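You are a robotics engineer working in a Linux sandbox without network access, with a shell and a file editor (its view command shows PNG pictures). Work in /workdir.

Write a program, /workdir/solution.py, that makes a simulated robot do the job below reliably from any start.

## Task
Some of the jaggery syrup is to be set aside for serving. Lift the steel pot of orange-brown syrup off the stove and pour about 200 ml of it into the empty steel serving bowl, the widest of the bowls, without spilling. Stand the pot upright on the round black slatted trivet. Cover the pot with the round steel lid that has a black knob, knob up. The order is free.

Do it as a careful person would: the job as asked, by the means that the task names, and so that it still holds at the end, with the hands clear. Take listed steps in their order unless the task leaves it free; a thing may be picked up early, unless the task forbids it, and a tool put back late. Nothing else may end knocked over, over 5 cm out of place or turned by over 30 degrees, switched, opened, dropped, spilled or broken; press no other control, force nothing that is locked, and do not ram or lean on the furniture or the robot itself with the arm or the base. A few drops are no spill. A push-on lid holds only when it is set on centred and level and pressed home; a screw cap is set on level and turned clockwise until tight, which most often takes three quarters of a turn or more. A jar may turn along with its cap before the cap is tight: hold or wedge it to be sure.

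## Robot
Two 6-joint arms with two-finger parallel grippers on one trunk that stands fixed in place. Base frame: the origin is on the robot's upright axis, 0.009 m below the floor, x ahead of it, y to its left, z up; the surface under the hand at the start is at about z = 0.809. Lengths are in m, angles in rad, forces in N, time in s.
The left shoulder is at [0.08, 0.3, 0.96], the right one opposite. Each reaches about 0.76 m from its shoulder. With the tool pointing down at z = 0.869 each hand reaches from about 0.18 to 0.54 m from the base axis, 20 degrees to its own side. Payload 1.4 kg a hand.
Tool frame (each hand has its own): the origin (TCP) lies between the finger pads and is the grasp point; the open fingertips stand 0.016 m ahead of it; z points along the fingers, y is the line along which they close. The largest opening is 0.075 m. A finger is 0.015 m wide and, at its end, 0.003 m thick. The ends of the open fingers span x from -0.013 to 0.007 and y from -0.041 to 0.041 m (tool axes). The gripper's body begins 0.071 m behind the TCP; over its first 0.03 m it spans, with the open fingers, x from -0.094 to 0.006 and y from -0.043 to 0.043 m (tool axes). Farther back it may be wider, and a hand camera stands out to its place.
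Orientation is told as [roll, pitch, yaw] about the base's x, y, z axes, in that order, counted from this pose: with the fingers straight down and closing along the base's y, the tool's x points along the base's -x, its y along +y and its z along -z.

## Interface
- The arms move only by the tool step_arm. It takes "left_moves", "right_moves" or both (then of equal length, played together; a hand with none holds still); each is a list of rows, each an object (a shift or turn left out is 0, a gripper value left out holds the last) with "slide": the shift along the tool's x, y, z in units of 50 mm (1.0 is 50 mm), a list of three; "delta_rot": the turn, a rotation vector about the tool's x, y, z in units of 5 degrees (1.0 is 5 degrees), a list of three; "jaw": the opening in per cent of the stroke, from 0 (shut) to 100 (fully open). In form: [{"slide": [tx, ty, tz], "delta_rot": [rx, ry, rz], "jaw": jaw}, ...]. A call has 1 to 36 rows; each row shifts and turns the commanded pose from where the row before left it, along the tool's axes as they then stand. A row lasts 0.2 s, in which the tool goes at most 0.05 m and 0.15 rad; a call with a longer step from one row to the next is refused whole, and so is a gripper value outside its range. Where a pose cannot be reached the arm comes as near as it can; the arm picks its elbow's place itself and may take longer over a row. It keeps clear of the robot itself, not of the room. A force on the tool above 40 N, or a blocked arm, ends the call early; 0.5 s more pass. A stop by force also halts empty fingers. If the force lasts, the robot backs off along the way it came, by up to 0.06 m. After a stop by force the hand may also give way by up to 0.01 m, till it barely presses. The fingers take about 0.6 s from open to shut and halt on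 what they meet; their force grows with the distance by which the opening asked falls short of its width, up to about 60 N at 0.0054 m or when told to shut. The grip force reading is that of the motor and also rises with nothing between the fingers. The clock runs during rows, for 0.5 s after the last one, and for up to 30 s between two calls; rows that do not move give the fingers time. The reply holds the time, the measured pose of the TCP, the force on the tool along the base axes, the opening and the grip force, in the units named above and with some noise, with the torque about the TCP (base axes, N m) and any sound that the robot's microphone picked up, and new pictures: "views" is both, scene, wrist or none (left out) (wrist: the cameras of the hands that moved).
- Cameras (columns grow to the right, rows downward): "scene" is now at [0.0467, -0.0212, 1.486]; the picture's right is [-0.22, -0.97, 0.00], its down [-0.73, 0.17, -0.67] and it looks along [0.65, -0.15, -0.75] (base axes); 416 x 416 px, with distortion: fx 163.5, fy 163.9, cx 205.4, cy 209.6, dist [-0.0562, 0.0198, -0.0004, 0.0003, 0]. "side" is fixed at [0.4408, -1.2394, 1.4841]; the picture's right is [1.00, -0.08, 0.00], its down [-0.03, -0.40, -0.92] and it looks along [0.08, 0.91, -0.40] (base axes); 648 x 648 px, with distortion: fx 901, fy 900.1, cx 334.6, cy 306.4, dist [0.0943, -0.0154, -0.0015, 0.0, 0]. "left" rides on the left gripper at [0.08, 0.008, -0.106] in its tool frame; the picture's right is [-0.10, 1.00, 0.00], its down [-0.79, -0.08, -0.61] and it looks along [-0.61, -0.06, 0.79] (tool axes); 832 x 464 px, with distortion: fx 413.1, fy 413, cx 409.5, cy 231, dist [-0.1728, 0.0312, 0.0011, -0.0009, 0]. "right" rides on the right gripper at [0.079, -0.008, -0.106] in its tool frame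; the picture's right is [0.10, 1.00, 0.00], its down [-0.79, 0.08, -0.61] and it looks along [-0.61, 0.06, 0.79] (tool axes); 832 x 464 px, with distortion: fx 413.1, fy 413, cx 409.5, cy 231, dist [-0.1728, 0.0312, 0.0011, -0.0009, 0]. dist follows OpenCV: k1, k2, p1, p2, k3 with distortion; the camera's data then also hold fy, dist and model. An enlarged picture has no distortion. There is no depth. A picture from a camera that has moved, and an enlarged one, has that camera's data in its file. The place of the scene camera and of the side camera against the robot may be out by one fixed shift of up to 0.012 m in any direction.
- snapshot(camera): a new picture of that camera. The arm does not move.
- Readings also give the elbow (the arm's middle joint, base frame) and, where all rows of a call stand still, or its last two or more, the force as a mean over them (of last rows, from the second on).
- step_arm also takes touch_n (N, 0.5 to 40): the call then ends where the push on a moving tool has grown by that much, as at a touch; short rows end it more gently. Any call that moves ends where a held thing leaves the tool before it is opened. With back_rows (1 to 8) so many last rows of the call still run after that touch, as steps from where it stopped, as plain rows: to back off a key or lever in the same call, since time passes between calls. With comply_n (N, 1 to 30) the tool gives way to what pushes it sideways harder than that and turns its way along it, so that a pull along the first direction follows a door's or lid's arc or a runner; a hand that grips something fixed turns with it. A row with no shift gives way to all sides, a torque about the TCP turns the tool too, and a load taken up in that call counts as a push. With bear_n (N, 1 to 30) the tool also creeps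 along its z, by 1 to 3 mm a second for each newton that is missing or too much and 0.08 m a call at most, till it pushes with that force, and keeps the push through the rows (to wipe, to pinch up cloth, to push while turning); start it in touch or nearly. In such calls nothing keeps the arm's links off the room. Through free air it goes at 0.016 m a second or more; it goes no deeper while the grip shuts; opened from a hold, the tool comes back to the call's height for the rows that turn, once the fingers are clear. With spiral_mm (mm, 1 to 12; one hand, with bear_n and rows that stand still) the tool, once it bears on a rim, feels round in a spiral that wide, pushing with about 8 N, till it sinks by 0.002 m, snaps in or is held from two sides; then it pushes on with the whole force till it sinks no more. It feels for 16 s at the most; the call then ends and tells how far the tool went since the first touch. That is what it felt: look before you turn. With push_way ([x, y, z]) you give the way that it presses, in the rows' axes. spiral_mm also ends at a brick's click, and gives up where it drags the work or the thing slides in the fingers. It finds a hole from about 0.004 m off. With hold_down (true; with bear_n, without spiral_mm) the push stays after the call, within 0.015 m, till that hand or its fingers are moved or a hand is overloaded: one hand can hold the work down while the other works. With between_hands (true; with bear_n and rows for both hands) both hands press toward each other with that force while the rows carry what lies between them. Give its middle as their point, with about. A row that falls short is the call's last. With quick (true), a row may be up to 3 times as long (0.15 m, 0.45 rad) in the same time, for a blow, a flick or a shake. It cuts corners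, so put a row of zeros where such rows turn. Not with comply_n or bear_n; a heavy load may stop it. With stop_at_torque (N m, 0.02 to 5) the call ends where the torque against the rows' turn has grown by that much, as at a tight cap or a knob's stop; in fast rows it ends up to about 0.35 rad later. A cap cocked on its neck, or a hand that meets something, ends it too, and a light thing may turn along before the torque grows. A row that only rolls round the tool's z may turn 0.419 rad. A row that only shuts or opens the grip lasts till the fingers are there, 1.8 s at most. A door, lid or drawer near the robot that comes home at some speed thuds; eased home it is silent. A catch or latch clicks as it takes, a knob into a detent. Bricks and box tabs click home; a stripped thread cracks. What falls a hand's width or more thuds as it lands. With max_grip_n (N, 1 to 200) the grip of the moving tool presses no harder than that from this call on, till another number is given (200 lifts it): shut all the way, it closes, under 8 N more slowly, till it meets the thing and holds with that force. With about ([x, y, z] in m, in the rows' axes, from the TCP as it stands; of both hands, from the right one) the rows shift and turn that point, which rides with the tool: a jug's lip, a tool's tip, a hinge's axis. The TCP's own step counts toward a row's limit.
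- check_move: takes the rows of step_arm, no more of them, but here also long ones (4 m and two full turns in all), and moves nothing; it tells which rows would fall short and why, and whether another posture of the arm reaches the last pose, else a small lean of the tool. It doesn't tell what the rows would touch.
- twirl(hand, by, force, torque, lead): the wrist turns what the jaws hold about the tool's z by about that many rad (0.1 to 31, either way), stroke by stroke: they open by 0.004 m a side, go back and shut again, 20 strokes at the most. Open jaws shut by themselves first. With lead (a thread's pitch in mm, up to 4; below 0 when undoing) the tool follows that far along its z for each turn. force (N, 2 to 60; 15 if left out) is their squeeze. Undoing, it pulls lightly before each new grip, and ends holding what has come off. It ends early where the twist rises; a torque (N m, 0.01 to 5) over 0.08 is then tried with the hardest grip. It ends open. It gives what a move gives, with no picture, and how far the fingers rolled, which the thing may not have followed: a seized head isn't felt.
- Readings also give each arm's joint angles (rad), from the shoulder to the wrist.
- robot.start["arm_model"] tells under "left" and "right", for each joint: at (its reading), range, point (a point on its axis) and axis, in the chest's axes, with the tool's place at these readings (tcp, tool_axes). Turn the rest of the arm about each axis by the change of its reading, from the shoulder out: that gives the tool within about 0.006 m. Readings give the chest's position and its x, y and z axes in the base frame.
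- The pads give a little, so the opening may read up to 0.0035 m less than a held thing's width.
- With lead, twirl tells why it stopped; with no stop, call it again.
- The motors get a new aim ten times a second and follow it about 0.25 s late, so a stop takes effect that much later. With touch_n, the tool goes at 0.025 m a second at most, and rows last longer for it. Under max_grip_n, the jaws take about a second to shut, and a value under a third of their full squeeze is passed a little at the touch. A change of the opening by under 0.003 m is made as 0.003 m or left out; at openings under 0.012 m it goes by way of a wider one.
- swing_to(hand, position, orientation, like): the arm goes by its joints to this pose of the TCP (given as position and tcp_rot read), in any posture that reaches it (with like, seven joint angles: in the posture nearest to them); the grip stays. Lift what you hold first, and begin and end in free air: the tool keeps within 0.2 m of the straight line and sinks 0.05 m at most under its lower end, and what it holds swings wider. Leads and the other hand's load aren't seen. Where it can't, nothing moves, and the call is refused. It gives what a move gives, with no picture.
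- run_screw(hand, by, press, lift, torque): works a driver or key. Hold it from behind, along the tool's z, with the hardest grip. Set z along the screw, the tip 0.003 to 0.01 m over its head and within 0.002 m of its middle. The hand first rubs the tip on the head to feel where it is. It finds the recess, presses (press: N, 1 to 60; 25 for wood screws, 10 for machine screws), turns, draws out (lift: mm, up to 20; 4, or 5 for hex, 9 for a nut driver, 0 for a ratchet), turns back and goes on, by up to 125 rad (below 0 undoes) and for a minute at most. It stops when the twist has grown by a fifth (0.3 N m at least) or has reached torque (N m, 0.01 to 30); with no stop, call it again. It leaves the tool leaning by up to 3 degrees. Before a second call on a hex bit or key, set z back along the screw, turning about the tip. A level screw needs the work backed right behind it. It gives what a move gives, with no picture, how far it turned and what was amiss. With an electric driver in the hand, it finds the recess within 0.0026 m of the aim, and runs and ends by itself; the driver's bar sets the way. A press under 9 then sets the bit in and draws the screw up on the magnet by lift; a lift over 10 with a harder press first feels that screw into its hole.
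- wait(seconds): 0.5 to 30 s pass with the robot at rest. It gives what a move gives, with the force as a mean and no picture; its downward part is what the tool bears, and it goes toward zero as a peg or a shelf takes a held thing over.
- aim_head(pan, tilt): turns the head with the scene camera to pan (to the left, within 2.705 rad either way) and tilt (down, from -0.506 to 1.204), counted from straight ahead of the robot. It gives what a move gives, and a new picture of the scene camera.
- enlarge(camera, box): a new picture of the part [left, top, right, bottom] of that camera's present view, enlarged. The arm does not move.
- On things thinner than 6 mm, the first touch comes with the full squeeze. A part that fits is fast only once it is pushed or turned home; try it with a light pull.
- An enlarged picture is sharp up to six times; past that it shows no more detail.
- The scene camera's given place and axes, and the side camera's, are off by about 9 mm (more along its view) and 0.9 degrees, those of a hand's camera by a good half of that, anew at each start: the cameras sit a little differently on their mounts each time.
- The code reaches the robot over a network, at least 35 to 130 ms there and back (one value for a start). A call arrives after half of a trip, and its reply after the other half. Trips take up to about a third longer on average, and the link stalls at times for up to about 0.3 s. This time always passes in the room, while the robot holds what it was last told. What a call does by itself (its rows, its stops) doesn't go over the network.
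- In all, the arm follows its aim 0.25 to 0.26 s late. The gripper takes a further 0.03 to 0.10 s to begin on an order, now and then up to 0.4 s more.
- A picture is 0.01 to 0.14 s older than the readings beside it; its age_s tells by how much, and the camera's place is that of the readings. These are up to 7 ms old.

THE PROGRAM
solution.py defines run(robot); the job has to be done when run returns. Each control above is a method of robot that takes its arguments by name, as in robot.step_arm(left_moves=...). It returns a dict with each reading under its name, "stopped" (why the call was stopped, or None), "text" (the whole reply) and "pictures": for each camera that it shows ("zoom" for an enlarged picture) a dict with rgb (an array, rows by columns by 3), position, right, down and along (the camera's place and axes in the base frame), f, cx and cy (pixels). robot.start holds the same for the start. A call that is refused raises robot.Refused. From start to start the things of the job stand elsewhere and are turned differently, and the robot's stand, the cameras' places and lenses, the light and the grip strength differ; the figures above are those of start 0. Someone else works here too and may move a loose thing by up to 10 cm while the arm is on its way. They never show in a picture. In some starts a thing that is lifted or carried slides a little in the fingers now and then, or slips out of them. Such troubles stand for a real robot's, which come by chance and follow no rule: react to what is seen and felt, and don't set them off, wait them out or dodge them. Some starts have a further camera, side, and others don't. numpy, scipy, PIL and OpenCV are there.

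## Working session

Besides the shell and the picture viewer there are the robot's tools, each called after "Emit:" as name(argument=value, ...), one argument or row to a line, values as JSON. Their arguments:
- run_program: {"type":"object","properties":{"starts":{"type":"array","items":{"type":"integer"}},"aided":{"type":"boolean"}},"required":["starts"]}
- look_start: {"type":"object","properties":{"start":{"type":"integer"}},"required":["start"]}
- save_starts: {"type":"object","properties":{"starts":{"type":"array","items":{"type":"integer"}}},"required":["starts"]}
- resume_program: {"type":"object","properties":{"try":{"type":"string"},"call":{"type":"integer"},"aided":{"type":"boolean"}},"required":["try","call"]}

Start 0 reads:
time_s: 0.0
left_position: [0.3977, 0.2984, 0.8853]
left_tcp_rot: [-0.009, -0.004, -0.005]
left_ft_force: [0.4, 0.0, 0.0]
left_torque: [-0.02, -0.04, -0.03]
left_finger_gap: 0.0749
left_grip_force: 0.0
left_joint angles: [0.0, 0.466, 0.0, 1.627, 1.045, 1.562, -0.005]
left_elbow: [0.1981, 0.3001, 1.1958]
right_position: [0.3974, -0.2994, 0.8843]
right_tcp_rot: [-0.007, -0.002, 0.011]
right_ft_force: [0.0, 0.1, 0.0]
right_torque: [-0.01, 0.0, 0.0]
right_finger_gap: 0.0749
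right_grip_force: 0.1
right_joint angles: [0.005, 0.468, 0.0, 1.628, 1.044, 1.578, -0.005]
right_elbow: [0.1989, -0.2989, 1.1958]
chest position: [-0.0, -0.0001, 0.9598]
chest axes: [[1.0, 0.0, 0.0], [0.0, 1.0, 0.0], [0.0, 0.0, 1.0]]
head pan, tilt: [-0.225, 0.841]
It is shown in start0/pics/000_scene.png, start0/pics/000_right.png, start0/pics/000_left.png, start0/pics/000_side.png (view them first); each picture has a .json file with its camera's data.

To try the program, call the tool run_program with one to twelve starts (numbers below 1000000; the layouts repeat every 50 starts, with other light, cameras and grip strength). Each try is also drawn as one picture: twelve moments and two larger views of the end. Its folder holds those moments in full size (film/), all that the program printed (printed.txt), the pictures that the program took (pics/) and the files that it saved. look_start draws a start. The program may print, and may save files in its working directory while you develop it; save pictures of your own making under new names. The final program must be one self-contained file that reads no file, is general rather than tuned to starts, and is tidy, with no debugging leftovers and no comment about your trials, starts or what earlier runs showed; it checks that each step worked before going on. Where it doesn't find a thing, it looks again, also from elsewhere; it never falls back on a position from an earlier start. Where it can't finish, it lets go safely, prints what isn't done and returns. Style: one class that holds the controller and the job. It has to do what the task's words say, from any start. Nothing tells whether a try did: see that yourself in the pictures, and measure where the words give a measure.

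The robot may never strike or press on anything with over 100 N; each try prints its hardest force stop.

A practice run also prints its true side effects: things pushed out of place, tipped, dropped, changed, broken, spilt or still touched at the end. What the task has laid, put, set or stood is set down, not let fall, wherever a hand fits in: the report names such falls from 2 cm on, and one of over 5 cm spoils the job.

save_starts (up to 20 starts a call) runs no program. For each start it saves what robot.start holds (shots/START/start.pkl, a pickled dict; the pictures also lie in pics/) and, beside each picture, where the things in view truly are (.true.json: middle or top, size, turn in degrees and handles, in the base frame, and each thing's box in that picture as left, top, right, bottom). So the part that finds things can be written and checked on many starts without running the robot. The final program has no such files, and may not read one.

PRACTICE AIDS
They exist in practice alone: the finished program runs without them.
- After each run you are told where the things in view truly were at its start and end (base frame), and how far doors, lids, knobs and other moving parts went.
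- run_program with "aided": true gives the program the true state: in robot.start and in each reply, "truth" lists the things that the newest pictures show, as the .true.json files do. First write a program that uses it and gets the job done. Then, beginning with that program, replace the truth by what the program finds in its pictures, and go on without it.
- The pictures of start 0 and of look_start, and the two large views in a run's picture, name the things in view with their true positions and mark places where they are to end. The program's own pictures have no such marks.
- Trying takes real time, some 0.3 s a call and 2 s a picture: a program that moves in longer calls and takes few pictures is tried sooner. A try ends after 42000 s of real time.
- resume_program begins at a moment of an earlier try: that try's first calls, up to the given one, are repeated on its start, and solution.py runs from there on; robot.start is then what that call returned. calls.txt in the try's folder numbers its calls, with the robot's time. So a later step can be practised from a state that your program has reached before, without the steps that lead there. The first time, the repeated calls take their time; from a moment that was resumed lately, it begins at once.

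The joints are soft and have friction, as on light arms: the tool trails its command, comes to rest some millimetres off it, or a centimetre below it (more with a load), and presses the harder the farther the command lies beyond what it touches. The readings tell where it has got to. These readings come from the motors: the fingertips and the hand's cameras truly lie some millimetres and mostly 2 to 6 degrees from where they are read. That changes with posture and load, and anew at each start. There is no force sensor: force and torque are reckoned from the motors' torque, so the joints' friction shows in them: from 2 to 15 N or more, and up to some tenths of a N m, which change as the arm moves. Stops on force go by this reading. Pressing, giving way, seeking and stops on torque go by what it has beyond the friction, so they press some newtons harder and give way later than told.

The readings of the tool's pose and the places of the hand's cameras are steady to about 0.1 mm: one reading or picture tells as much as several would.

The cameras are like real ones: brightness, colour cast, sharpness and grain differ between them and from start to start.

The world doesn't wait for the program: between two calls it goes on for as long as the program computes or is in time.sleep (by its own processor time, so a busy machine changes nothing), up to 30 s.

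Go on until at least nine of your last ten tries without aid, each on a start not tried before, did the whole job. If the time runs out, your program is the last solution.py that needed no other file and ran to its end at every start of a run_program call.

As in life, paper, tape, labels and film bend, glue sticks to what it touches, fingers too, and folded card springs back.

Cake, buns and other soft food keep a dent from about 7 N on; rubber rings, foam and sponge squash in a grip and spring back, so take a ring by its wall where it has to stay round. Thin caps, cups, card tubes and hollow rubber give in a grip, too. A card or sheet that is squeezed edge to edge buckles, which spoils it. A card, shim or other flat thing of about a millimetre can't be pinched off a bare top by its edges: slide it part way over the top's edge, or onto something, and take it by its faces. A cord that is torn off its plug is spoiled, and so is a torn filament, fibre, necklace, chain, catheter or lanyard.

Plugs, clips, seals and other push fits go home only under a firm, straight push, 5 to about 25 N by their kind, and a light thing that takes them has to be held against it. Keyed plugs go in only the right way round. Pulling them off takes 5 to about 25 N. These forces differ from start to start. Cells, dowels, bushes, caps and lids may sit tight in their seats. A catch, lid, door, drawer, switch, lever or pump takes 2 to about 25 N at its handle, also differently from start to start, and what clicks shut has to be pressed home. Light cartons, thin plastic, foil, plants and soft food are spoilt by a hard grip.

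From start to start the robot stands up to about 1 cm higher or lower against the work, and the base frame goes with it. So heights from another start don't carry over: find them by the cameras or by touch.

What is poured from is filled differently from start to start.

```bash
cd /workdir; ls -laR . | head -50; cat start0/pics/*.json; nproc; python3 -c "import cv2, scipy, numpy; print(cv2.__version__, scipy.__version__, numpy.__version__)"; pip list 2>/dev/null
```

```text
.:
total 16
drwxr-xr-x  4 agent agent 4096 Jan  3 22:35 .
drwxr-xr-x 22 root  root  4096 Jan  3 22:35 ..
drwxr-xr-x  2 agent agent 4096 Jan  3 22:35 pics
drwxr-xr-x  3 agent agent 4096 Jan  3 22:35 start0

./pics:
total 8
drwxr-xr-x 2 agent agent 4096 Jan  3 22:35 .
drwxr-xr-x 4 agent agent 4096 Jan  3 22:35 ..

./start0:
total 12
drwxr-xr-x 3 agent agent 4096 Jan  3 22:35 .
drwxr-xr-x 4 agent agent 4096 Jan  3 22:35 ..
drwxr-xr-x 2 agent agent 4096 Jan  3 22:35 pics

./start0/pics:
total 1800
drwxr-xr-x 2 agent agent   4096 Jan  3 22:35 .
drwxr-xr-x 3 agent agent   4096 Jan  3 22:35 ..
-rw-r--r-- 1 agent agent    279 Jan  1  1970 000_left.json
-rw-r--r-- 1 agent agent 515763 Jan  1  1970 000_left.png
-rw-r--r-- 1 agent agent    278 Jan  1  1970 000_right.json
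-rw-r--r-- 1 agent agent 513702 Jan  1  1970 000_right.png
-rw-r--r-- 1 agent agent    275 Jan  1  1970 000_scene.json
-rw-r--r-- 1 agent agent 277912 Jan  1  1970 000_scene.png
-rw-r--r-- 1 agent agent    274 Jan  1  1970 000_side.json
-rw-r--r-- 1 agent agent 504731 Jan  1  1970 000_side.png
{"position": [0.3175, 0.3071, 0.9912], "right": [0.1031, 0.9946, -0.0087], "down": [0.7851, -0.0761, 0.6147], "along": [0.6107, -0.0702, -0.7887], "f": 413.1, "cx": 409.5, "cy": 231.0, "fy": 413.0, "dist": [-0.1728, 0.0312, 0.0011, -0.0009, 0], "model": "radial", "age_s": 0.044}{"position": [0.3188, -0.3072, 0.9916], "right": [-0.1083, 0.9941, -0.0057], "down": [0.7859, 0.0892, 0.612], "along": [0.6089, 0.0618, -0.7909], "f": 413.1, "cx": 409.5, "cy": 231.0, "fy": 413.0, "dist": [-0.1728, 0.0312, 0.0011, -0.0009, 0], "model": "radial", "age_s": 0.033}{"position": [0.0467, -0.0212, 1.486], "right": [-0.2226, -0.9749, 0.0], "down": [-0.7272, 0.166, -0.666], "along": [0.6493, -0.1482, -0.746], "f": 163.5, "cx": 205.4, "cy": 209.6, "fy": 163.9, "dist": [-0.0562, 0.0198, -0.0004, 0.0003, 0], "model": "radial", "age_s": 0.037}{"position": [0.4408, -1.2394, 1.4841], "right": [0.9965, -0.0839, 0.0], "down": [-0.0337, -0.3996, -0.9161], "along": [0.0769, 0.9129, -0.401], "f": 901.0, "cx": 334.6, "cy": 306.4, "fy": 900.1, "dist": [0.0943, -0.0154, -0.0015, 0.0, 0], "model": "radial", "age_s": 0.023}2
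4.12.0 1.16.1 2.3.5
```

View /workdir/start0/pics/000_scene.png

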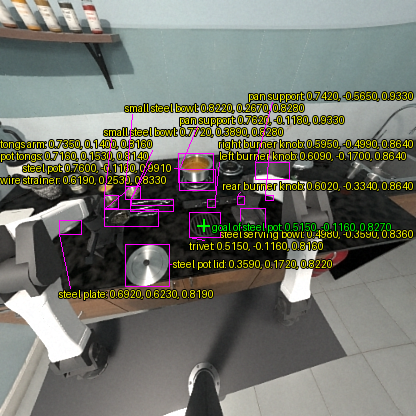

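View /workdir/start0/pics/000_right.png

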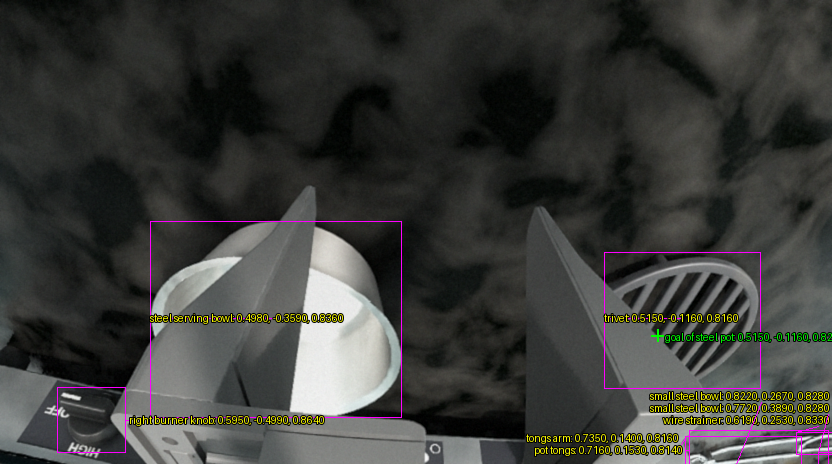

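View /workdir/start0/pics/000_left.png

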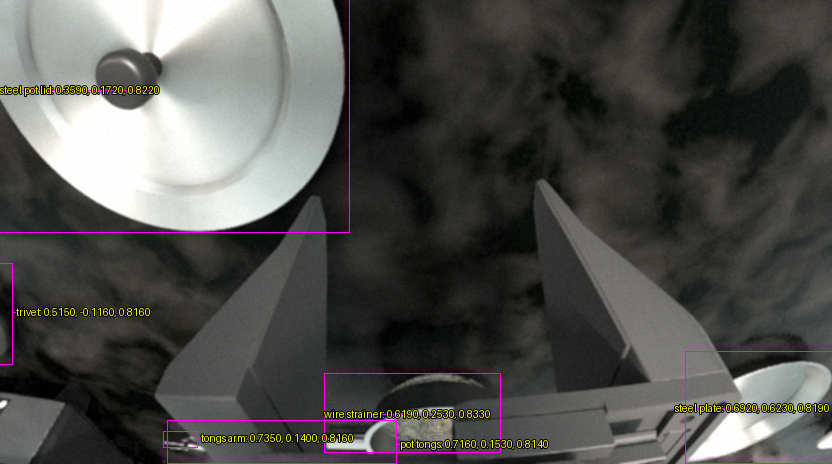

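View /workdir/start0/pics/000_side.png

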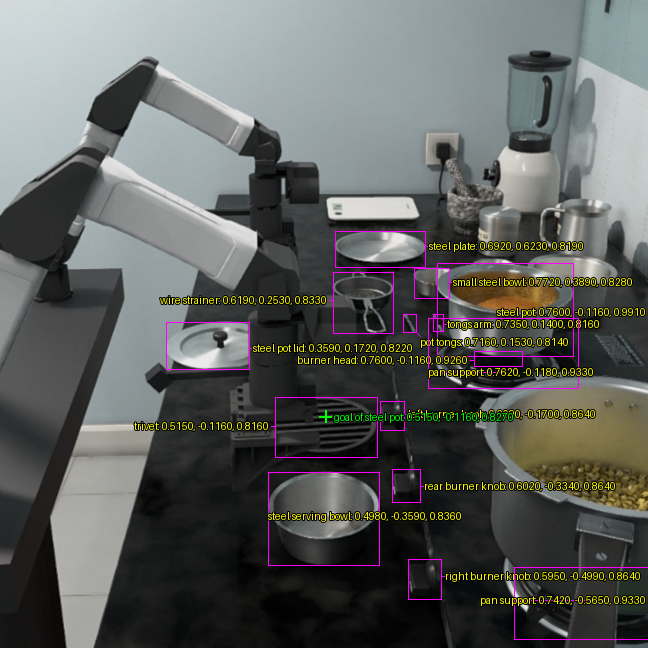

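Emit:
save_starts(
  starts=[0,1,2,3,4,5,6,7,8,9,10,11,12,13,14,15,16,17,18,19],
)

```text
shots/0: start.pkl, pics/000_scene.true.json, pics/000_right.true.json, pics/000_left.true.json, pics/000_side.true.json
shots/1: start.pkl, pics/000_scene.true.json, pics/000_right.true.json, pics/000_left.true.json, pics/000_side.true.json
shots/2: start.pkl, pics/000_scene.true.json, pics/000_right.true.json, pics/000_left.true.json, pics/000_side.true.json
shots/3: start.pkl, pics/000_scene.true.json, pics/000_right.true.json, pics/000_left.true.json, pics/000_side.true.json
shots/4: start.pkl, pics/000_scene.true.json, pics/000_right.true.json, pics/000_left.true.json, pics/000_side.true.json
shots/5: start.pkl, pics/000_scene.true.json, pics/000_right.true.json, pics/000_left.true.json, pics/000_side.true.json
shots/6: start.pkl, pics/000_scene.true.json, pics/000_right.true.json, pics/000_left.true.json, pics/000_side.true.json
shots/7: start.pkl, pics/000_scene.true.json, pics/000_right.true.json, pics/000_left.true.json, pics/000_side.true.json
shots/8: start.pkl, pics/000_scene.true.json, pics/000_right.true.json, pics/000_left.true.json, pics/000_side.true.json
shots/9: start.pkl, pics/000_scene.true.json, pics/000_right.true.json, pics/000_left.true.json, pics/000_side.true.json
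shots/10: start.pkl, pics/000_scene.true.json, pics/000_right.true.json, pics/000_left.true.json, pics/000_side.true.json
shots/11: start.pkl, pics/000_scene.true.json, pics/000_right.true.json, pics/000_left.true.json, pics/000_side.true.json
shots/12: start.pkl, pics/000_scene.true.json, pics/000_right.true.json, pics/000_left.true.json, pics/000_side.true.json
shots/13: start.pkl, pics/000_scene.true.json, pics/000_right.true.json, pics/000_left.true.json, pics/000_side.true.json
shots/14: start.pkl, pics/000_scene.true.json, pics/000_right.true.json, pics/000_left.true.json, pics/000_side.true.json
shots/15: start.pkl, pics/000_scene.true.json, pics/000_right.true.json, pics/000_left.true.json, pics/000_side.true.json
shots/16: start.pkl, pics/000_scene.true.json, pics/000_right.true.json, pics/000_left.true.json, pics/000_side.true.json
shots/17: start.pkl, pics/000_scene.true.json, pics/000_right.true.json, pics/000_left.true.json, pics/000_side.true.json
shots/18: start.pkl, pics/000_scene.true.json, pics/000_right.true.json, pics/000_left.true.json, pics/000_side.true.json
shots/19: start.pkl, pics/000_scene.true.json, pics/000_right.true.json, pics/000_left.true.json, pics/000_side.true.json
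```

Emit:
save_starts(
  starts=[20,21,22,23,24,25,26,27,28,29],
)

```text
shots/20: start.pkl, pics/000_scene.true.json, pics/000_right.true.json, pics/000_left.true.json, pics/000_side.true.json
shots/21: start.pkl, pics/000_scene.true.json, pics/000_right.true.json, pics/000_left.true.json, pics/000_side.true.json
shots/22: start.pkl, pics/000_scene.true.json, pics/000_right.true.json, pics/000_left.true.json, pics/000_side.true.json
shots/23: start.pkl, pics/000_scene.true.json, pics/000_right.true.json, pics/000_left.true.json, pics/000_side.true.json
shots/24: start.pkl, pics/000_scene.true.json, pics/000_right.true.json, pics/000_left.true.json, pics/000_side.true.json
shots/25: start.pkl, pics/000_scene.true.json, pics/000_right.true.json, pics/000_left.true.json, pics/000_side.true.json
shots/26: start.pkl, pics/000_scene.true.json, pics/000_right.true.json, pics/000_left.true.json, pics/000_side.true.json
shots/27: start.pkl, pics/000_scene.true.json, pics/000_right.true.json, pics/000_left.true.json, pics/000_side.true.json
shots/28: start.pkl, pics/000_scene.true.json, pics/000_right.true.json, pics/000_left.true.json, pics/000_side.true.json
shots/29: start.pkl, pics/000_scene.true.json, pics/000_right.true.json, pics/000_left.true.json, pics/000_side.true.json
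```

```bash
cd /workdir; ls shots/0/pics; python3 -m json.tool --compact shots/0/pics/000_scene.true.json; echo; python3 - <<'E'
import pickle
d=pickle.load(open('shots/0/start.pkl','rb'))
for k,v in d.items():
    if k=='pictures':
        for c,p in v.items(): print(c,{a:(b if a!='rgb' else b.shape) for a,b in p.items()})
    else: print(k,repr(v))
E
```

```text
000_left.json
000_left.png
000_left.true.json
000_right.json
000_right.png
000_right.true.json
000_scene.json
000_scene.png
000_scene.true.json
000_side.json
000_side.png
000_side.true.json
{"time_s":0.0,"things":[{"name":"steel pot","centre":[0.76,-0.116,0.991],"size":[0.18,0.18,0.074],"yaw":-92.0,"tilt":0,"foot_top_z":[0.954,1.028],"box":[178,153,213,182]},{"name":"steel serving bowl","centre":[0.498,-0.359,0.836],"size":[0.128,0.128,0.055],"yaw":-116.0,"tilt":0,"foot_top_z":[0.809,0.863],"box":[240,208,265,227]},{"name":"trivet","centre":[0.515,-0.116,0.816],"size":[0.153,0.153,0.015],"yaw":2.0,"tilt":0,"foot_top_z":[0.809,0.824],"box":[189,212,220,237]},{"name":"steel pot lid","centre":[0.359,0.172,0.822],"size":[0.184,0.179,0.027],"yaw":180.0,"tilt":0,"foot_top_z":[0.809,0.836],"handles":[[0.359,0.172,0.83]],"box":[125,244,169,286]},{"name":"rear burner knob","centre":[0.602,-0.334,0.864],"handles":[[0.593,-0.334,0.864]],"moves":"turns","axis":[-1.0,0.04,0.0],"pivot":[0.612,-0.335,0.864],"now":0.0,"shut_open":[0.0,170.0],"box":[237,196,244,204]},{"name":"wire strainer","centre":[0.619,0.253,0.833],"size":[0.278,0.106,0.049],"yaw":-89.0,"tilt":0,"foot_top_z":[0.809,0.858],"box":[104,209,158,226]},{"name":"left burner knob","centre":[0.609,-0.17,0.864],"handles":[[0.599,-0.169,0.864]],"moves":"turns","axis":[-1.0,0.04,0.0],"pivot":[0.619,-0.17,0.864],"now":0.0,"shut_open":[0.0,170.0],"box":[207,199,215,207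]},{"name":"right burner knob","centre":[0.595,-0.499,0.864],"handles":[[0.586,-0.499,0.864]],"moves":"turns","axis":[-1.0,0.04,0.0],"pivot":[0.606,-0.5,0.864],"now":0.0,"shut_open":[0.0,170.0],"box":[265,195,273,200]},{"name":"pot tongs","centre":[0.716,0.153,0.814],"size":[0.245,0.037,0.015],"yaw":-84.0,"tilt":1,"foot_top_z":[0.804,0.824],"box":[130,199,173,211]},{"name":"tongs arm","centre":[0.735,0.14,0.816],"moves":"turns","axis":[-0.02,-0.02,-1.0],"pivot":[0.725,0.091,0.809],"now":9.0,"shut_open":[0.0,32.0],"box":[131,199,173,205]},{"name":"small steel bowl","centre":[0.772,0.389,0.828],"size":[0.088,0.088,0.038],"yaw":-92.0,"tilt":0,"foot_top_z":[0.809,0.847],"box":[104,195,118,208]},{"name":"burner head","centre":[0.76,-0.116,0.926],"size":[0.066,0.066,0.021],"yaw":-92.0,"tilt":0,"foot_top_z":[0.916,0.937]},{"name":"pan support","centre":[0.762,-0.118,0.933],"size":[0.183,0.18,0.041],"yaw":-92.0,"tilt":0,"foot_top_z":[0.912,0.954],"box":[179,169,215,190]},{"name":"small steel bowl","centre":[0.822,0.267,0.828],"size":[0.088,0.088,0.038],"yaw":-92.0,"tilt":0,"foot_top_z":[0.809,0.847],"box":[125,186,140,199]},{"name":"pan support","centre":[0.742,-0.565,0.933],"size":[0.172,0.172,0.041],"yaw":-92.0,"tilt":0,"foot_top_z":[0.912,0.954],"box":[255,162,289,179]},{"name":"steel plate","centre":[0.692,0.623,0.819],"size":[0.198,0.193,0.02],"yaw":-92.0,"tilt":0,"foot_top_z":[0.809,0.829],"box":[59,220,81,234]}]}

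stopped None
text 'time_s: 0.0\nleft_position: [0.3977, 0.2984, 0.8853]\nleft_tcp_rot: [-0.009, -0.004, -0.005]\nleft_ft_force: [0.4, 0.0, 0.0]\nleft_torque: [-0.02, -0.04, -0.03]\nleft_finger_gap: 0.0749\nleft_grip_force: 0.0\nleft_joint angles: [0.0, 0.466, 0.0, 1.627, 1.045, 1.562, -0.005]\nleft_elbow: [0.1981, 0.3001, 1.1958]\nright_position: [0.3974, -0.2994, 0.8843]\nright_tcp_rot: [-0.007, -0.002, 0.011]\nright_ft_force: [0.0, 0.1, 0.0]\nright_torque: [-0.01, 0.0, 0.0]\nright_finger_gap: 0.0749\nright_grip_force: 0.1\nright_joint angles: [0.005, 0.468, 0.0, 1.628, 1.044, 1.578, -0.005]\nright_elbow: [0.1989, -0.2989, 1.1958]\nchest position: [-0.0, -0.0001, 0.9598]\nchest axes: [[1.0, 0.0, 0.0], [0.0, 1.0, 0.0], [0.0, 0.0, 1.0]]\nhead pan, tilt: [-0.225, 0.841]'
time_s 0.0
left_position [0.3977, 0.2984, 0.8853]
left_tcp_rot [-0.009, -0.004, -0.005]
left_ft_force [0.4, 0.0, 0.0]
left_torque [-0.02, -0.04, -0.03]
left_finger_gap 0.0749
left_grip_force 0.0
left_joint angles [0.0, 0.466, 0.0, 1.627, 1.045, 1.562, -0.005]
left_elbow [0.1981, 0.3001, 1.1958]
right_position [0.3974, -0.2994, 0.8843]
right_tcp_rot [-0.007, -0.002, 0.011]
right_ft_force [0.0, 0.1, 0.0]
right_torque [-0.01, 0.0, 0.0]
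right_finger_gap 0.0749
right_grip_force 0.1
right_joint angles [0.005, 0.468, 0.0, 1.628, 1.044, 1.578, -0.005]
right_elbow [0.1989, -0.2989, 1.1958]
chest position [-0.0, -0.0001, 0.9598]
chest axes [[1.0, 0.0, 0.0], [0.0, 1.0, 0.0], [0.0, 0.0, 1.0]]
head pan, tilt [-0.225, 0.841]
scene {'position': array([ 0.0467, -0.0212,  1.486 ]), 'right': array([-0.2226, -0.9749,  0.    ]), 'down': array([-0.7272,  0.166 , -0.666 ]), 'along': array([ 0.6493, -0.1482, -0.746 ]), 'f': 163.5, 'cx': 205.4, 'cy': 209.6, 'fy': 163.9, 'dist': array([-0.0562,  0.0198, -0.0004,  0.0003,  0.    ]), 'model': 'radial', 'age_s': 0.037, 'rgb': (416, 416, 3)}
right {'position': array([ 0.3188, -0.3072,  0.9916]), 'right': array([-0.1083,  0.9941, -0.0057]), 'down': array([0.7859, 0.0892, 0.612 ]), 'along': array([ 0.6089,  0.0618, -0.7909]), 'f': 413.1, 'cx': 409.5, 'cy': 231.0, 'fy': 413.0, 'dist': array([-0.1728,  0.0312,  0.0011, -0.0009,  0.    ]), 'model': 'radial', 'age_s': 0.033, 'rgb': (464, 832, 3)}
left {'position': array([0.3175, 0.3071, 0.9912]), 'right': array([ 0.1031,  0.9946, -0.0087]), 'down': array([ 0.7851, -0.0761,  0.6147]), 'along': array([ 0.6107, -0.0702, -0.7887]), 'f': 413.1, 'cx': 409.5, 'cy': 231.0, 'fy': 413.0, 'dist': array([-0.1728,  0.0312,  0.0011, -0.0009,  0.    ]), 'model': 'radial', 'age_s': 0.044, 'rgb': (464, 832, 3)}
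side {'position': array([ 0.4408, -1.2394,  1.4841]), 'right': array([ 0.9965, -0.0839,  0.    ]), 'down': array([-0.0337, -0.3996, -0.9161]), 'along': array([ 0.0769,  0.9129, -0.401 ]), 'f': 901.0, 'cx': 334.6, 'cy': 306.4, 'fy': 900.1, 'dist': array([ 0.0943, -0.0154, -0.0015,  0.    ,  0.    ]), 'model': 'radial', 'age_s': 0.023, 'rgb': (648, 648, 3)}
arm_model {'left': {'at': [0.00087, 0.46513, 0.0, 1.62752, 1.04545, 1.56172, -0.00506], 'range': [[-2.58309, 3.01942], [-1.53589, 2.05949], [0.0, 0.0], [0.03491, 3.05433], [-1.53589, 1.53589], [0.03491, 3.10669], [-2.05949, 2.05949]], 'point': [[0.06, 0.3, -0.0409], [0.08, 0.3, 0.0], [0.08, 0.3, 0.0], [0.1984, 0.2999, 0.2359], [0.4407, 0.2997, 0.1658], [0.4805, 0.2997, 0.092], [0.4411, 0.2994, 0.0565]], 'axis': [[0.0, 0.0, -1.0], [0.0008, 1.0, 0.0], [0.0, 0.0, 0.0], [0.0008, 1.0, 0.0], [0.0008, 1.0, 0.0], [1.0, -0.0008, 0.0035], [-0.0035, 0.0091, 1.0]], 'slides': [False, False, False, False, False, False, False], 'tcp': [0.3976, 0.2984, -0.0746], 'tool_axes': [[-1.0, 0.0059, -0.0035], [0.0059, 0.9999, -0.0091], [0.0035, -0.0091, -1.0]]}, 'right': {'at': [0.00541, 0.4674, 0.0, 1.62892, 1.04336, 1.57708, -0.00524], 'range': [[-2.58309, 3.01942], [-1.53589, 2.05949], [0.0, 0.0], [0.03491, 3.05433], [-1.53589, 1.53589], [0.03491, 3.10669], [-2.05949, 2.05949]], 'point': [[0.06, -0.3, -0.0409], [0.08, -0.2999, 0.0], [0.08, -0.2999, 0.0], [0.1989, -0.2992, 0.2357], [0.441, -0.2979, 0.1647], [0.4806, -0.2977, 0.0908], [0.4412, -0.2982, 0.0554]], 'axis': [[0.0, 0.0, 1.0], [-0.0054, 1.0, 0.0], [0.0, 0.0, 0.0], [-0.0054, 1.0, 0.0], [-0.0054, 1.0, 0.0], [-1.0, -0.0054, -0.0019], [0.002, -0.0063, -1.0]], 'slides': [False, False, False, False, False, False, False], 'tcp': [0.3974, -0.2995, -0.0757], 'tool_axes': [[-0.9999, -0.0105,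 -0.0019], [-0.0105, 0.9999, -0.0063], [0.002, -0.0063, -1.0]]}}
```

View /workdir/shots/0/pics/000_side.png

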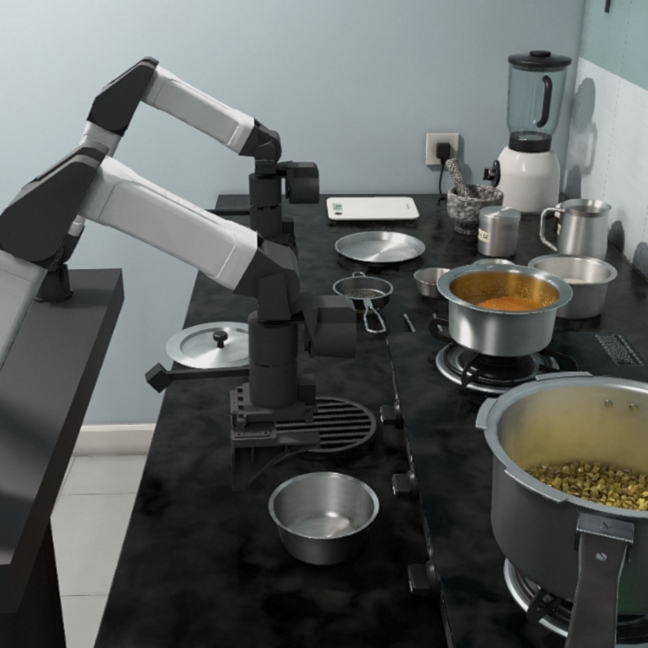

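View /workdir/shots/0/pics/000_scene.png

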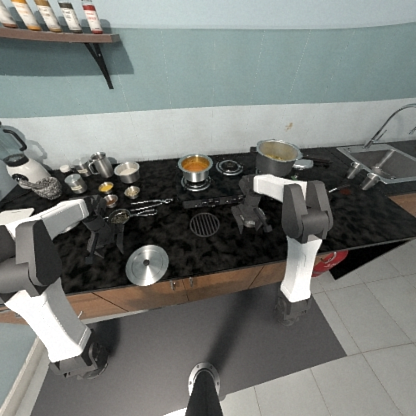

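```bash
cd /workdir; python3 - <<'E'
import json,glob,pickle
for s in range(30):
    T={}
    for c in ['scene','side','left','right']:
        try: j=json.load(open(f'shots/{s}/pics/000_{c}.true.json'))
        except: continue
        for t in j['things']: T.setdefault(t['name'],t)
    d=pickle.load(open(f'shots/{s}/start.pkl','rb'))
    print(s, list(d['pictures']), d['head pan, tilt'], d['left_position'], d['right_position'], d['chest position'])
    for n in ['steel pot','steel serving bowl','trivet','steel pot lid']:
        t=T.get(n)
        print('   ',n, t and (t['centre'],t['size'],t['yaw'],t['foot_top_z'],t.get('handles')))
print(sorted(T))
E
python3 - <<'E'
from PIL import Image
import numpy as np
for k in range(2):
    ims=[Image.open(f'/workdir/shots/{s}/pics/000_scene.png').crop((40,110,380,320)).resize((680,420),Image.LANCZOS) for s in range(k*9,k*9+9)]
    W=Image.new('RGB',(680*3,420*3))
    for i,m in enumerate(ims): W.paste(m,((i%3)*680,(i//3)*420))
    W.save(f'/tmp/m{k}.png')
ims=[Image.open(f'/workdir/shots/{s}/pics/000_side.png') for s in range(1,7)]
W=Image.new('RGB',(648*3,648*2))
for i,m in enumerate(ims): W.paste(m,((i%3)*648,(i//3)*648))
W.save(f'/tmp/s.png')
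E
```

```text
0 ['scene', 'right', 'left', 'side'] [-0.225, 0.841] [0.3977, 0.2984, 0.8853] [0.3974, -0.2994, 0.8843] [-0.0, -0.0001, 0.9598]
    steel pot ([0.76, -0.116, 0.991], [0.18, 0.18, 0.074], -92.0, [0.954, 1.028], None)
    steel serving bowl ([0.498, -0.359, 0.836], [0.128, 0.128, 0.055], -116.0, [0.809, 0.863], None)
    trivet ([0.515, -0.116, 0.816], [0.153, 0.153, 0.015], 2.0, [0.809, 0.824], None)
    steel pot lid ([0.359, 0.172, 0.822], [0.184, 0.179, 0.027], 180.0, [0.809, 0.836], [[0.359, 0.172, 0.83]])
1 ['scene', 'right', 'left', 'side'] [-0.084, 0.876] [0.3974, 0.2992, 0.8861] [0.3981, -0.301, 0.8849] [0.0001, 0.0001, 0.9599]
    steel pot ([0.759, -0.069, 0.987], [0.18, 0.18, 0.074], -92.0, [0.95, 1.024], None)
    steel serving bowl ([0.397, -0.246, 0.832], [0.128, 0.128, 0.055], 14.0, [0.805, 0.86], None)
    trivet ([0.512, -0.059, 0.813], [0.153, 0.153, 0.015], 75.0, [0.805, 0.82], None)
    steel pot lid ([0.403, 0.19, 0.818], [0.184, 0.179, 0.027], 20.0, [0.805, 0.832], [[0.403, 0.19, 0.827]])
2 ['scene', 'right', 'left', 'side'] [0.229, 0.915] [0.3962, 0.3009, 0.8864] [0.3989, -0.3003, 0.8856] [0.0, -0.0002, 0.9601]
    steel pot ([0.781, 0.081, 0.987], [0.18, 0.18, 0.074], -87.0, [0.95, 1.024], None)
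    steel serving bowl ([0.441, -0.152, 0.832], [0.128, 0.128, 0.055], -23.0, [0.805, 0.859], None)
    trivet ([0.545, 0.074, 0.812], [0.153, 0.153, 0.015], -144.0, [0.805, 0.82], None)
    steel pot lid ([0.48, 0.284, 0.818], [0.184, 0.179, 0.027], -87.0, [0.805, 0.832], [[0.48, 0.284, 0.827]])
3 ['scene', 'right', 'left', 'side'] [0.133, 0.848] [0.3943, 0.2985, 0.8882] [0.3957, -0.2973, 0.8842] [-0.0003, -0.0, 0.96]
    steel pot ([0.763, 0.018, 0.975], [0.18, 0.18, 0.074], -88.0, [0.938, 1.012], None)
    steel serving bowl ([0.417, -0.213, 0.821], [0.128, 0.128, 0.055], 150.0, [0.793, 0.848], None)
    trivet ([0.403, -0.019, 0.801], [0.153, 0.153, 0.015], 170.0, [0.793, 0.809], None)
    steel pot lid ([0.368, 0.26, 0.807], [0.184, 0.179, 0.027], -152.0, [0.793, 0.82], [[0.368, 0.26, 0.815]])
4 ['scene', 'right', 'left', 'side'] [0.073, 0.824] [0.3935, 0.2975, 0.8897] [0.3976, -0.3028, 0.8839] [-0.0001, -0.0001, 0.96]
    steel pot ([0.768, -0.028, 0.973], [0.18, 0.18, 0.074], -93.0, [0.935, 1.01], None)
    steel serving bowl ([0.417, -0.25, 0.818], [0.128, 0.128, 0.055], 74.0, [0.79, 0.845], None)
    trivet ([0.409, 0.047, 0.798], [0.153, 0.153, 0.015], 145.0, [0.79, 0.806], None)
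    steel pot lid ([0.439, 0.32, 0.804], [0.184, 0.179, 0.027], -91.0, [0.79, 0.817], [[0.439, 0.32, 0.812]])
5 ['scene', 'right', 'left', 'side'] [-0.148, 0.855] [0.3976, 0.3028, 0.8851] [0.3979, -0.3015, 0.884] [0.0001, 0.0001, 0.9601]
    steel pot ([0.749, -0.043, 0.98], [0.18, 0.18, 0.074], -92.0, [0.943, 1.017], None)
    steel serving bowl ([0.499, -0.342, 0.825], [0.128, 0.128, 0.055], 133.0, [0.798, 0.853], None)
    trivet ([0.524, -0.025, 0.806], [0.153, 0.153, 0.015], -112.0, [0.798, 0.813], None)
    steel pot lid ([0.344, 0.211, 0.812], [0.184, 0.179, 0.027], -10.0, [0.798, 0.825], [[0.344, 0.211, 0.82]])
6 ['scene', 'right', 'left', 'side'] [0.003, 0.974] [0.3965, 0.2996, 0.8848] [0.3986, -0.2975, 0.8843] [0.0, -0.0001, 0.9599]
    steel pot ([0.744, -0.043, 0.978], [0.18, 0.18, 0.074], -89.0, [0.941, 1.015], None)
    steel serving bowl ([0.408, -0.234, 0.823], [0.128, 0.128, 0.055], -4.0, [0.796, 0.851], None)
    trivet ([0.458, -0.063, 0.804], [0.153, 0.153, 0.015], 1.0, [0.796, 0.811], None)
    steel pot lid ([0.351, 0.178, 0.809], [0.184, 0.179, 0.027], -40.0, [0.796, 0.823], [[0.351, 0.178, 0.818]])
7 ['scene', 'right', 'left', 'side'] [-0.058, 1.012] [0.3975, 0.2997, 0.8854] [0.3972, -0.3009, 0.8839] [0.0001, 0.0001, 0.96]
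    steel pot ([0.749, 0.021, 0.975], [0.18, 0.18, 0.074], -86.0, [0.938, 1.012], None)
    steel serving bowl ([0.506, -0.223, 0.82], [0.128, 0.128, 0.055], 76.0, [0.793, 0.847], None)
    trivet ([0.491, 0.004, 0.8], [0.153, 0.153, 0.015], -86.0, [0.793, 0.808], None)
    steel pot lid ([0.348, 0.174, 0.806], [0.184, 0.179, 0.027], -175.0, [0.793, 0.82], [[0.348, 0.174, 0.814]])
8 ['scene', 'right', 'left', 'side'] [-0.164, 0.969] [0.3969, 0.2985, 0.8858] [0.3977, -0.2978, 0.8851] [0.0, 0.0, 0.9601]
    steel pot ([0.748, -0.098, 0.986], [0.18, 0.18, 0.074], -91.0, [0.949, 1.023], None)
    steel serving bowl ([0.418, -0.386, 0.831], [0.128, 0.128, 0.055], 110.0, [0.804, 0.859], None)
    trivet ([0.459, -0.092, 0.812], [0.153, 0.153, 0.015], 62.0, [0.804, 0.819], None)
    steel pot lid ([0.389, 0.189, 0.817], [0.184, 0.179, 0.027], -22.0, [0.804, 0.831], [[0.389, 0.189, 0.826]])
9 ['scene', 'right', 'left', 'side'] [0.171, 0.857] [0.3953, 0.2972, 0.8866] [0.3979, -0.2985, 0.8841] [0.0001, 0.0001, 0.96]
    steel pot ([0.769, -0.045, 0.984], [0.18, 0.18, 0.074], -96.0, [0.947, 1.021], None)
    steel serving bowl ([0.44, -0.184, 0.829], [0.128, 0.128, 0.055], 102.0, [0.802, 0.856], None)
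    trivet ([0.421, 0.014, 0.81], [0.153, 0.153, 0.015], 180.0, [0.802, 0.817], None)
    steel pot lid ([0.436, 0.307, 0.815], [0.184, 0.179, 0.027], -166.0, [0.802, 0.829], [[0.436, 0.307, 0.824]])
10 ['scene', 'right', 'left', 'side'] [0.045, 0.728] [0.3968, 0.2999, 0.8852] [0.3976, -0.2997, 0.8847] [-0.0001, 0.0001, 0.9601]
    steel pot ([0.772, -0.013, 0.985], [0.18, 0.18, 0.074], -93.0, [0.948, 1.022], None)
    steel serving bowl ([0.446, -0.25, 0.83], [0.128, 0.128, 0.055], -17.0, [0.803, 0.858], None)
    trivet ([0.447, 0.0, 0.811], [0.153, 0.153, 0.015], 66.0, [0.803, 0.818], None)
    steel pot lid ([0.452, 0.32, 0.817], [0.184, 0.179, 0.027], -179.0, [0.803, 0.83], [[0.452, 0.32, 0.825]])
11 ['scene', 'right', 'left', 'side'] [-0.098, 0.744] [0.3969, 0.3014, 0.8858] [0.3982, -0.3006, 0.885] [0.0002, 0.0001, 0.9599]
    steel pot ([0.795, -0.116, 0.988], [0.18, 0.18, 0.074], -96.0, [0.951, 1.025], None)
    steel serving bowl ([0.412, -0.305, 0.833], [0.128, 0.128, 0.055], 155.0, [0.806, 0.861], None)
    trivet ([0.448, -0.096, 0.814], [0.153, 0.153, 0.015], 180.0, [0.806, 0.821], None)
    steel pot lid ([0.478, 0.149, 0.819], [0.184, 0.179, 0.027], -80.0, [0.806, 0.833], [[0.478, 0.149, 0.828]])
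12 ['scene', 'right', 'left', 'side'] [0.283, 0.777] [0.3962, 0.2974, 0.8859] [0.3978, -0.3033, 0.8845] [0.0001, -0.0001, 0.9601]
    steel pot ([0.761, 0.055, 0.991], [0.18, 0.18, 0.074], -87.0, [0.954, 1.028], None)
    steel serving bowl ([0.443, -0.142, 0.836], [0.128, 0.128, 0.055], -66.0, [0.809, 0.864], None)
    trivet ([0.431, 0.074, 0.817], [0.153, 0.153, 0.015], 0.0, [0.809, 0.824], None)
    steel pot lid ([0.393, 0.29, 0.822], [0.184, 0.179, 0.027], -161.0, [0.809, 0.836], [[0.393, 0.29, 0.831]])
13 ['scene', 'right', 'left', 'side'] [0.199, 0.948] [0.3972, 0.2972, 0.8857] [0.3977, -0.3034, 0.8845] [0.0001, -0.0001, 0.9602]
    steel pot ([0.73, 0.09, 0.986], [0.18, 0.18, 0.074], -86.0, [0.949, 1.023], None)
    steel serving bowl ([0.388, -0.201, 0.832], [0.128, 0.128, 0.055], 113.0, [0.804, 0.859], None)
    trivet ([0.414, 0.075, 0.812], [0.153, 0.153, 0.015], 140.0, [0.804, 0.82], None)
    steel pot lid ([0.381, 0.359, 0.818], [0.184, 0.179, 0.027], -95.0, [0.804, 0.831], [[0.381, 0.359, 0.826]])
14 ['scene', 'right', 'left', 'side'] [-0.028, 0.887] [0.3976, 0.2996, 0.8971] [0.3975, -0.301, 0.8845] [0.0, -0.0, 0.9601]
    steel pot ([0.769, -0.058, 0.988], [0.18, 0.18, 0.074], -85.0, [0.951, 1.025], None)
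    steel serving bowl ([0.553, -0.29, 0.833], [0.128, 0.128, 0.055], -160.0, [0.806, 0.861], None)
    trivet ([0.51, -0.063, 0.814], [0.153, 0.153, 0.015], -85.0, [0.806, 0.821], None)
    steel pot lid ([0.372, 0.173, 0.819], [0.184, 0.179, 0.027], 0.0, [0.806, 0.833], [[0.372, 0.173, 0.828]])
15 ['scene', 'right', 'left', 'side'] [-0.12, 0.867] [0.3971, 0.3008, 0.8847] [0.3964, -0.2976, 0.8841] [0.0001, 0.0001, 0.9601]
    steel pot ([0.72, -0.097, 0.976], [0.18, 0.18, 0.074], -86.0, [0.939, 1.013], None)
    steel serving bowl ([0.502, -0.311, 0.821], [0.128, 0.128, 0.055], -60.0, [0.794, 0.849], None)
    trivet ([0.372, -0.116, 0.802], [0.153, 0.153, 0.015], 68.0, [0.794, 0.809], None)
    steel pot lid ([0.325, 0.123, 0.808], [0.184, 0.179, 0.027], -149.0, [0.794, 0.821], [[0.325, 0.123, 0.816]])
16 ['scene', 'right', 'left', 'side'] [0.103, 0.836] [0.3966, 0.2981, 0.8843] [0.3955, -0.3006, 0.8839] [-0.0001, -0.0001, 0.9601]
    steel pot ([0.746, 0.003, 0.99], [0.18, 0.18, 0.074], -93.0, [0.953, 1.027], None)
    steel serving bowl ([0.473, -0.189, 0.835], [0.128, 0.128, 0.055], -42.0, [0.808, 0.862], None)
    trivet ([0.476, 0.015, 0.815], [0.153, 0.153, 0.015], -160.0, [0.808, 0.823], None)
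    steel pot lid ([0.364, 0.238, 0.821], [0.184, 0.179, 0.027], -174.0, [0.808, 0.835], [[0.364, 0.238, 0.829]])
17 ['scene', 'right', 'left', 'side'] [0.115, 0.904] [0.398, 0.2989, 0.8857] [0.398, -0.297, 0.8842] [0.0001, -0.0, 0.9598]
    steel pot ([0.735, -0.042, 0.992], [0.18, 0.18, 0.074], -96.0, [0.955, 1.029], None)
    steel serving bowl ([0.369, -0.249, 0.837], [0.128, 0.128, 0.055], 7.0, [0.81, 0.864], None)
    trivet ([0.362, 0.001, 0.818], [0.153, 0.153, 0.015], -172.0, [0.81, 0.825], None)
    steel pot lid ([0.359, 0.26, 0.823], [0.184, 0.179, 0.027], -114.0, [0.81, 0.837], [[0.359, 0.26, 0.832]])
18 ['scene', 'right', 'left', 'side'] [0.129, 0.901] [0.3979, 0.2988, 0.8853] [0.3958, -0.2969, 0.8843] [0.0001, -0.0001, 0.9599]
    steel pot ([0.795, 0.093, 0.978], [0.18, 0.18, 0.074], -85.0, [0.941, 1.015], None)
    steel serving bowl ([0.457, -0.193, 0.823], [0.128, 0.128, 0.055], 70.0, [0.796, 0.85], None)
    trivet ([0.484, 0.007, 0.804], [0.153, 0.153, 0.015], 97.0, [0.796, 0.811], None)
    steel pot lid ([0.412, 0.346, 0.809], [0.184, 0.179, 0.027], -89.0, [0.796, 0.823], [[0.412, 0.346, 0.818]])
19 ['scene', 'right', 'left', 'side'] [0.131, 0.81] [0.3979, 0.303, 0.8854] [0.397, -0.2978, 0.8845] [0.0, -0.0, 0.9599]
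    steel pot ([0.785, 0.07, 0.984], [0.18, 0.18, 0.074], -83.0, [0.947, 1.021], None)
    steel serving bowl ([0.575, -0.284, 0.83], [0.128, 0.128, 0.055], -57.0, [0.802, 0.857], None)
    trivet ([0.556, 0.024, 0.81], [0.153, 0.153, 0.015], 47.0, [0.802, 0.818], None)
    steel pot lid ([0.398, 0.272, 0.816], [0.184, 0.179, 0.027], -91.0, [0.802, 0.829], [[0.398, 0.272, 0.824]])
20 ['scene', 'right', 'left', 'side'] [-0.112, 0.941] [0.3993, 0.2993, 0.8847] [0.3962, -0.2977, 0.8744] [0.0, -0.0, 0.9599]
    steel pot ([0.671, -0.012, 0.973], [0.18, 0.18, 0.074], -90.0, [0.936, 1.01], None)
    steel serving bowl ([0.378, -0.229, 0.818], [0.128, 0.128, 0.055], 147.0, [0.791, 0.845], None)
    trivet ([0.311, -0.012, 0.798], [0.153, 0.153, 0.015], -19.0, [0.791, 0.806], None)
    steel pot lid ([0.382, 0.208, 0.804], [0.184, 0.179, 0.027], -90.0, [0.791, 0.818], [[0.382, 0.208, 0.812]])
21 ['scene', 'right', 'left', 'side'] [-0.141, 0.909] [0.3981, 0.2974, 0.8853] [0.3972, -0.3033, 0.8843] [0.0001, -0.0002, 0.9599]
    steel pot ([0.758, -0.03, 0.974], [0.18, 0.18, 0.074], -84.0, [0.937, 1.011], None)
    steel serving bowl ([0.518, -0.374, 0.819], [0.128, 0.128, 0.055], -105.0, [0.792, 0.846], None)
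    trivet ([0.373, -0.08, 0.799], [0.153, 0.153, 0.015], 8.0, [0.792, 0.807], None)
    steel pot lid ([0.383, 0.141, 0.805], [0.184, 0.179, 0.027], 133.0, [0.792, 0.819], [[0.383, 0.141, 0.813]])
22 ['scene', 'right', 'left', 'side'] [-0.059, 0.848] [0.3987, 0.3009, 0.8855] [0.3978, -0.3036, 0.8842] [0.0, -0.0002, 0.96]
    steel pot ([0.79, -0.084, 0.976], [0.18, 0.18, 0.074], -95.0, [0.939, 1.013], None)
    steel serving bowl ([0.523, -0.307, 0.821], [0.128, 0.128, 0.055], -65.0, [0.794, 0.848], None)
    trivet ([0.461, -0.092, 0.801], [0.153, 0.153, 0.015], 71.0, [0.794, 0.809], None)
    steel pot lid ([0.411, 0.168, 0.807], [0.184, 0.179, 0.027], -127.0, [0.794, 0.821], [[0.411, 0.168, 0.815]])
23 ['scene', 'right', 'left', 'side'] [0.255, 0.958] [0.3981, 0.2999, 0.8872] [0.3982, -0.2973, 0.8859] [0.0001, -0.0001, 0.9601]
    steel pot ([0.747, 0.076, 0.975], [0.18, 0.18, 0.074], -84.0, [0.938, 1.012], None)
    steel serving bowl ([0.466, -0.202, 0.82], [0.128, 0.128, 0.055], -95.0, [0.793, 0.847], None)
    trivet ([0.342, 0.07, 0.801], [0.153, 0.153, 0.015], 131.0, [0.793, 0.808], None)
    steel pot lid ([0.355, 0.36, 0.806], [0.184, 0.179, 0.027], -40.0, [0.793, 0.82], [[0.355, 0.36, 0.815]])
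24 ['scene', 'right', 'left', 'side'] [-0.136, 0.984] [0.3969, 0.3032, 0.8871] [0.399, -0.3003, 0.8857] [-0.0001, 0.0002, 0.9601]
    steel pot ([0.739, -0.077, 0.988], [0.18, 0.18, 0.074], -85.0, [0.95, 1.025], None)
    steel serving bowl ([0.419, -0.322, 0.833], [0.128, 0.128, 0.055], -147.0, [0.805, 0.86], None)
    trivet ([0.445, -0.11, 0.813], [0.153, 0.153, 0.015], 100.0, [0.805, 0.821], None)
    steel pot lid ([0.347, 0.172, 0.819], [0.184, 0.179, 0.027], 145.0, [0.805, 0.832], [[0.347, 0.172, 0.827]])
25 ['scene', 'right', 'left', 'side'] [0.222, 0.859] [0.3968, 0.2973, 0.8853] [0.3978, -0.2971, 0.8844] [0.0001, 0.0001, 0.96]
    steel pot ([0.731, 0.031, 0.985], [0.18, 0.18, 0.074], -93.0, [0.948, 1.022], None)
    steel serving bowl ([0.466, -0.166, 0.831], [0.128, 0.128, 0.055], 58.0, [0.803, 0.858], None)
    trivet ([0.472, 0.043, 0.811], [0.153, 0.153, 0.015], -93.0, [0.803, 0.819], None)
    steel pot lid ([0.344, 0.266, 0.817], [0.184, 0.179, 0.027], -42.0, [0.803, 0.83], [[0.344, 0.266, 0.825]])
26 ['scene', 'right', 'left', 'side'] [-0.024, 0.717] [0.4001, 0.2982, 0.8864] [0.3977, -0.3031, 0.8844] [-0.0001, -0.0002, 0.9599]
    steel pot ([0.776, -0.011, 0.991], [0.18, 0.18, 0.074], -88.0, [0.954, 1.029], None)
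    steel serving bowl ([0.506, -0.2, 0.837], [0.128, 0.128, 0.055], 145.0, [0.809, 0.864], None)
    trivet ([0.483, -0.004, 0.817], [0.153, 0.153, 0.015], -94.0, [0.809, 0.825], None)
    steel pot lid ([0.481, 0.201, 0.823], [0.184, 0.179, 0.027], -88.0, [0.809, 0.836], [[0.481, 0.201, 0.831]])
27 ['scene', 'right', 'left', 'side'] [0.087, 0.927] [0.3994, 0.3029, 0.8855] [0.3942, -0.2977, 0.8846] [0.0001, 0.0001, 0.9599]
    steel pot ([0.729, 0.007, 0.99], [0.18, 0.18, 0.074], -93.0, [0.953, 1.027], None)
    steel serving bowl ([0.427, -0.271, 0.835], [0.128, 0.128, 0.055], 137.0, [0.808, 0.863], None)
    trivet ([0.496, 0.037, 0.816], [0.153, 0.153, 0.015], 95.0, [0.808, 0.823], None)
    steel pot lid ([0.387, 0.322, 0.822], [0.184, 0.179, 0.027], 81.0, [0.808, 0.835], [[0.387, 0.322, 0.83]])
28 ['scene', 'right', 'left', 'side'] [-0.072, 0.881] [0.3992, 0.2995, 0.8848] [0.398, -0.2975, 0.8843] [0.0, 0.0, 0.9601]
    steel pot ([0.776, -0.058, 0.985], [0.18, 0.18, 0.074], -87.0, [0.948, 1.022], None)
    steel serving bowl ([0.489, -0.343, 0.83], [0.128, 0.128, 0.055], -80.0, [0.803, 0.857], None)
    trivet ([0.546, -0.086, 0.81], [0.153, 0.153, 0.015], -81.0, [0.803, 0.818], None)
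    steel pot lid ([0.354, 0.184, 0.816], [0.184, 0.179, 0.027], 19.0, [0.803, 0.83], [[0.354, 0.184, 0.824]])
29 ['scene', 'right', 'left', 'side'] [0.051, 0.817] [0.3968, 0.2977, 0.8852] [0.3947, -0.2964, 0.8844] [-0.0001, 0.0, 0.9599]
    steel pot ([0.75, -0.021, 0.984], [0.18, 0.18, 0.074], -93.0, [0.947, 1.021], None)
    steel serving bowl ([0.411, -0.301, 0.829], [0.128, 0.128, 0.055], -129.0, [0.802, 0.856], None)
    trivet ([0.45, -0.088, 0.809], [0.153, 0.153, 0.015], -81.0, [0.802, 0.817], None)
    steel pot lid ([0.384, 0.308, 0.815], [0.184, 0.179, 0.027], 136.0, [0.802, 0.829], [[0.384, 0.308, 0.823]])
['left burner knob', 'pan support', 'pot tongs', 'pressure cooker', 'rear burner knob', 'right burner knob', 'small steel bowl', 'steel pot', 'steel pot lid', 'steel serving bowl', 'tongs arm', 'trivet', 'wire strainer']
```

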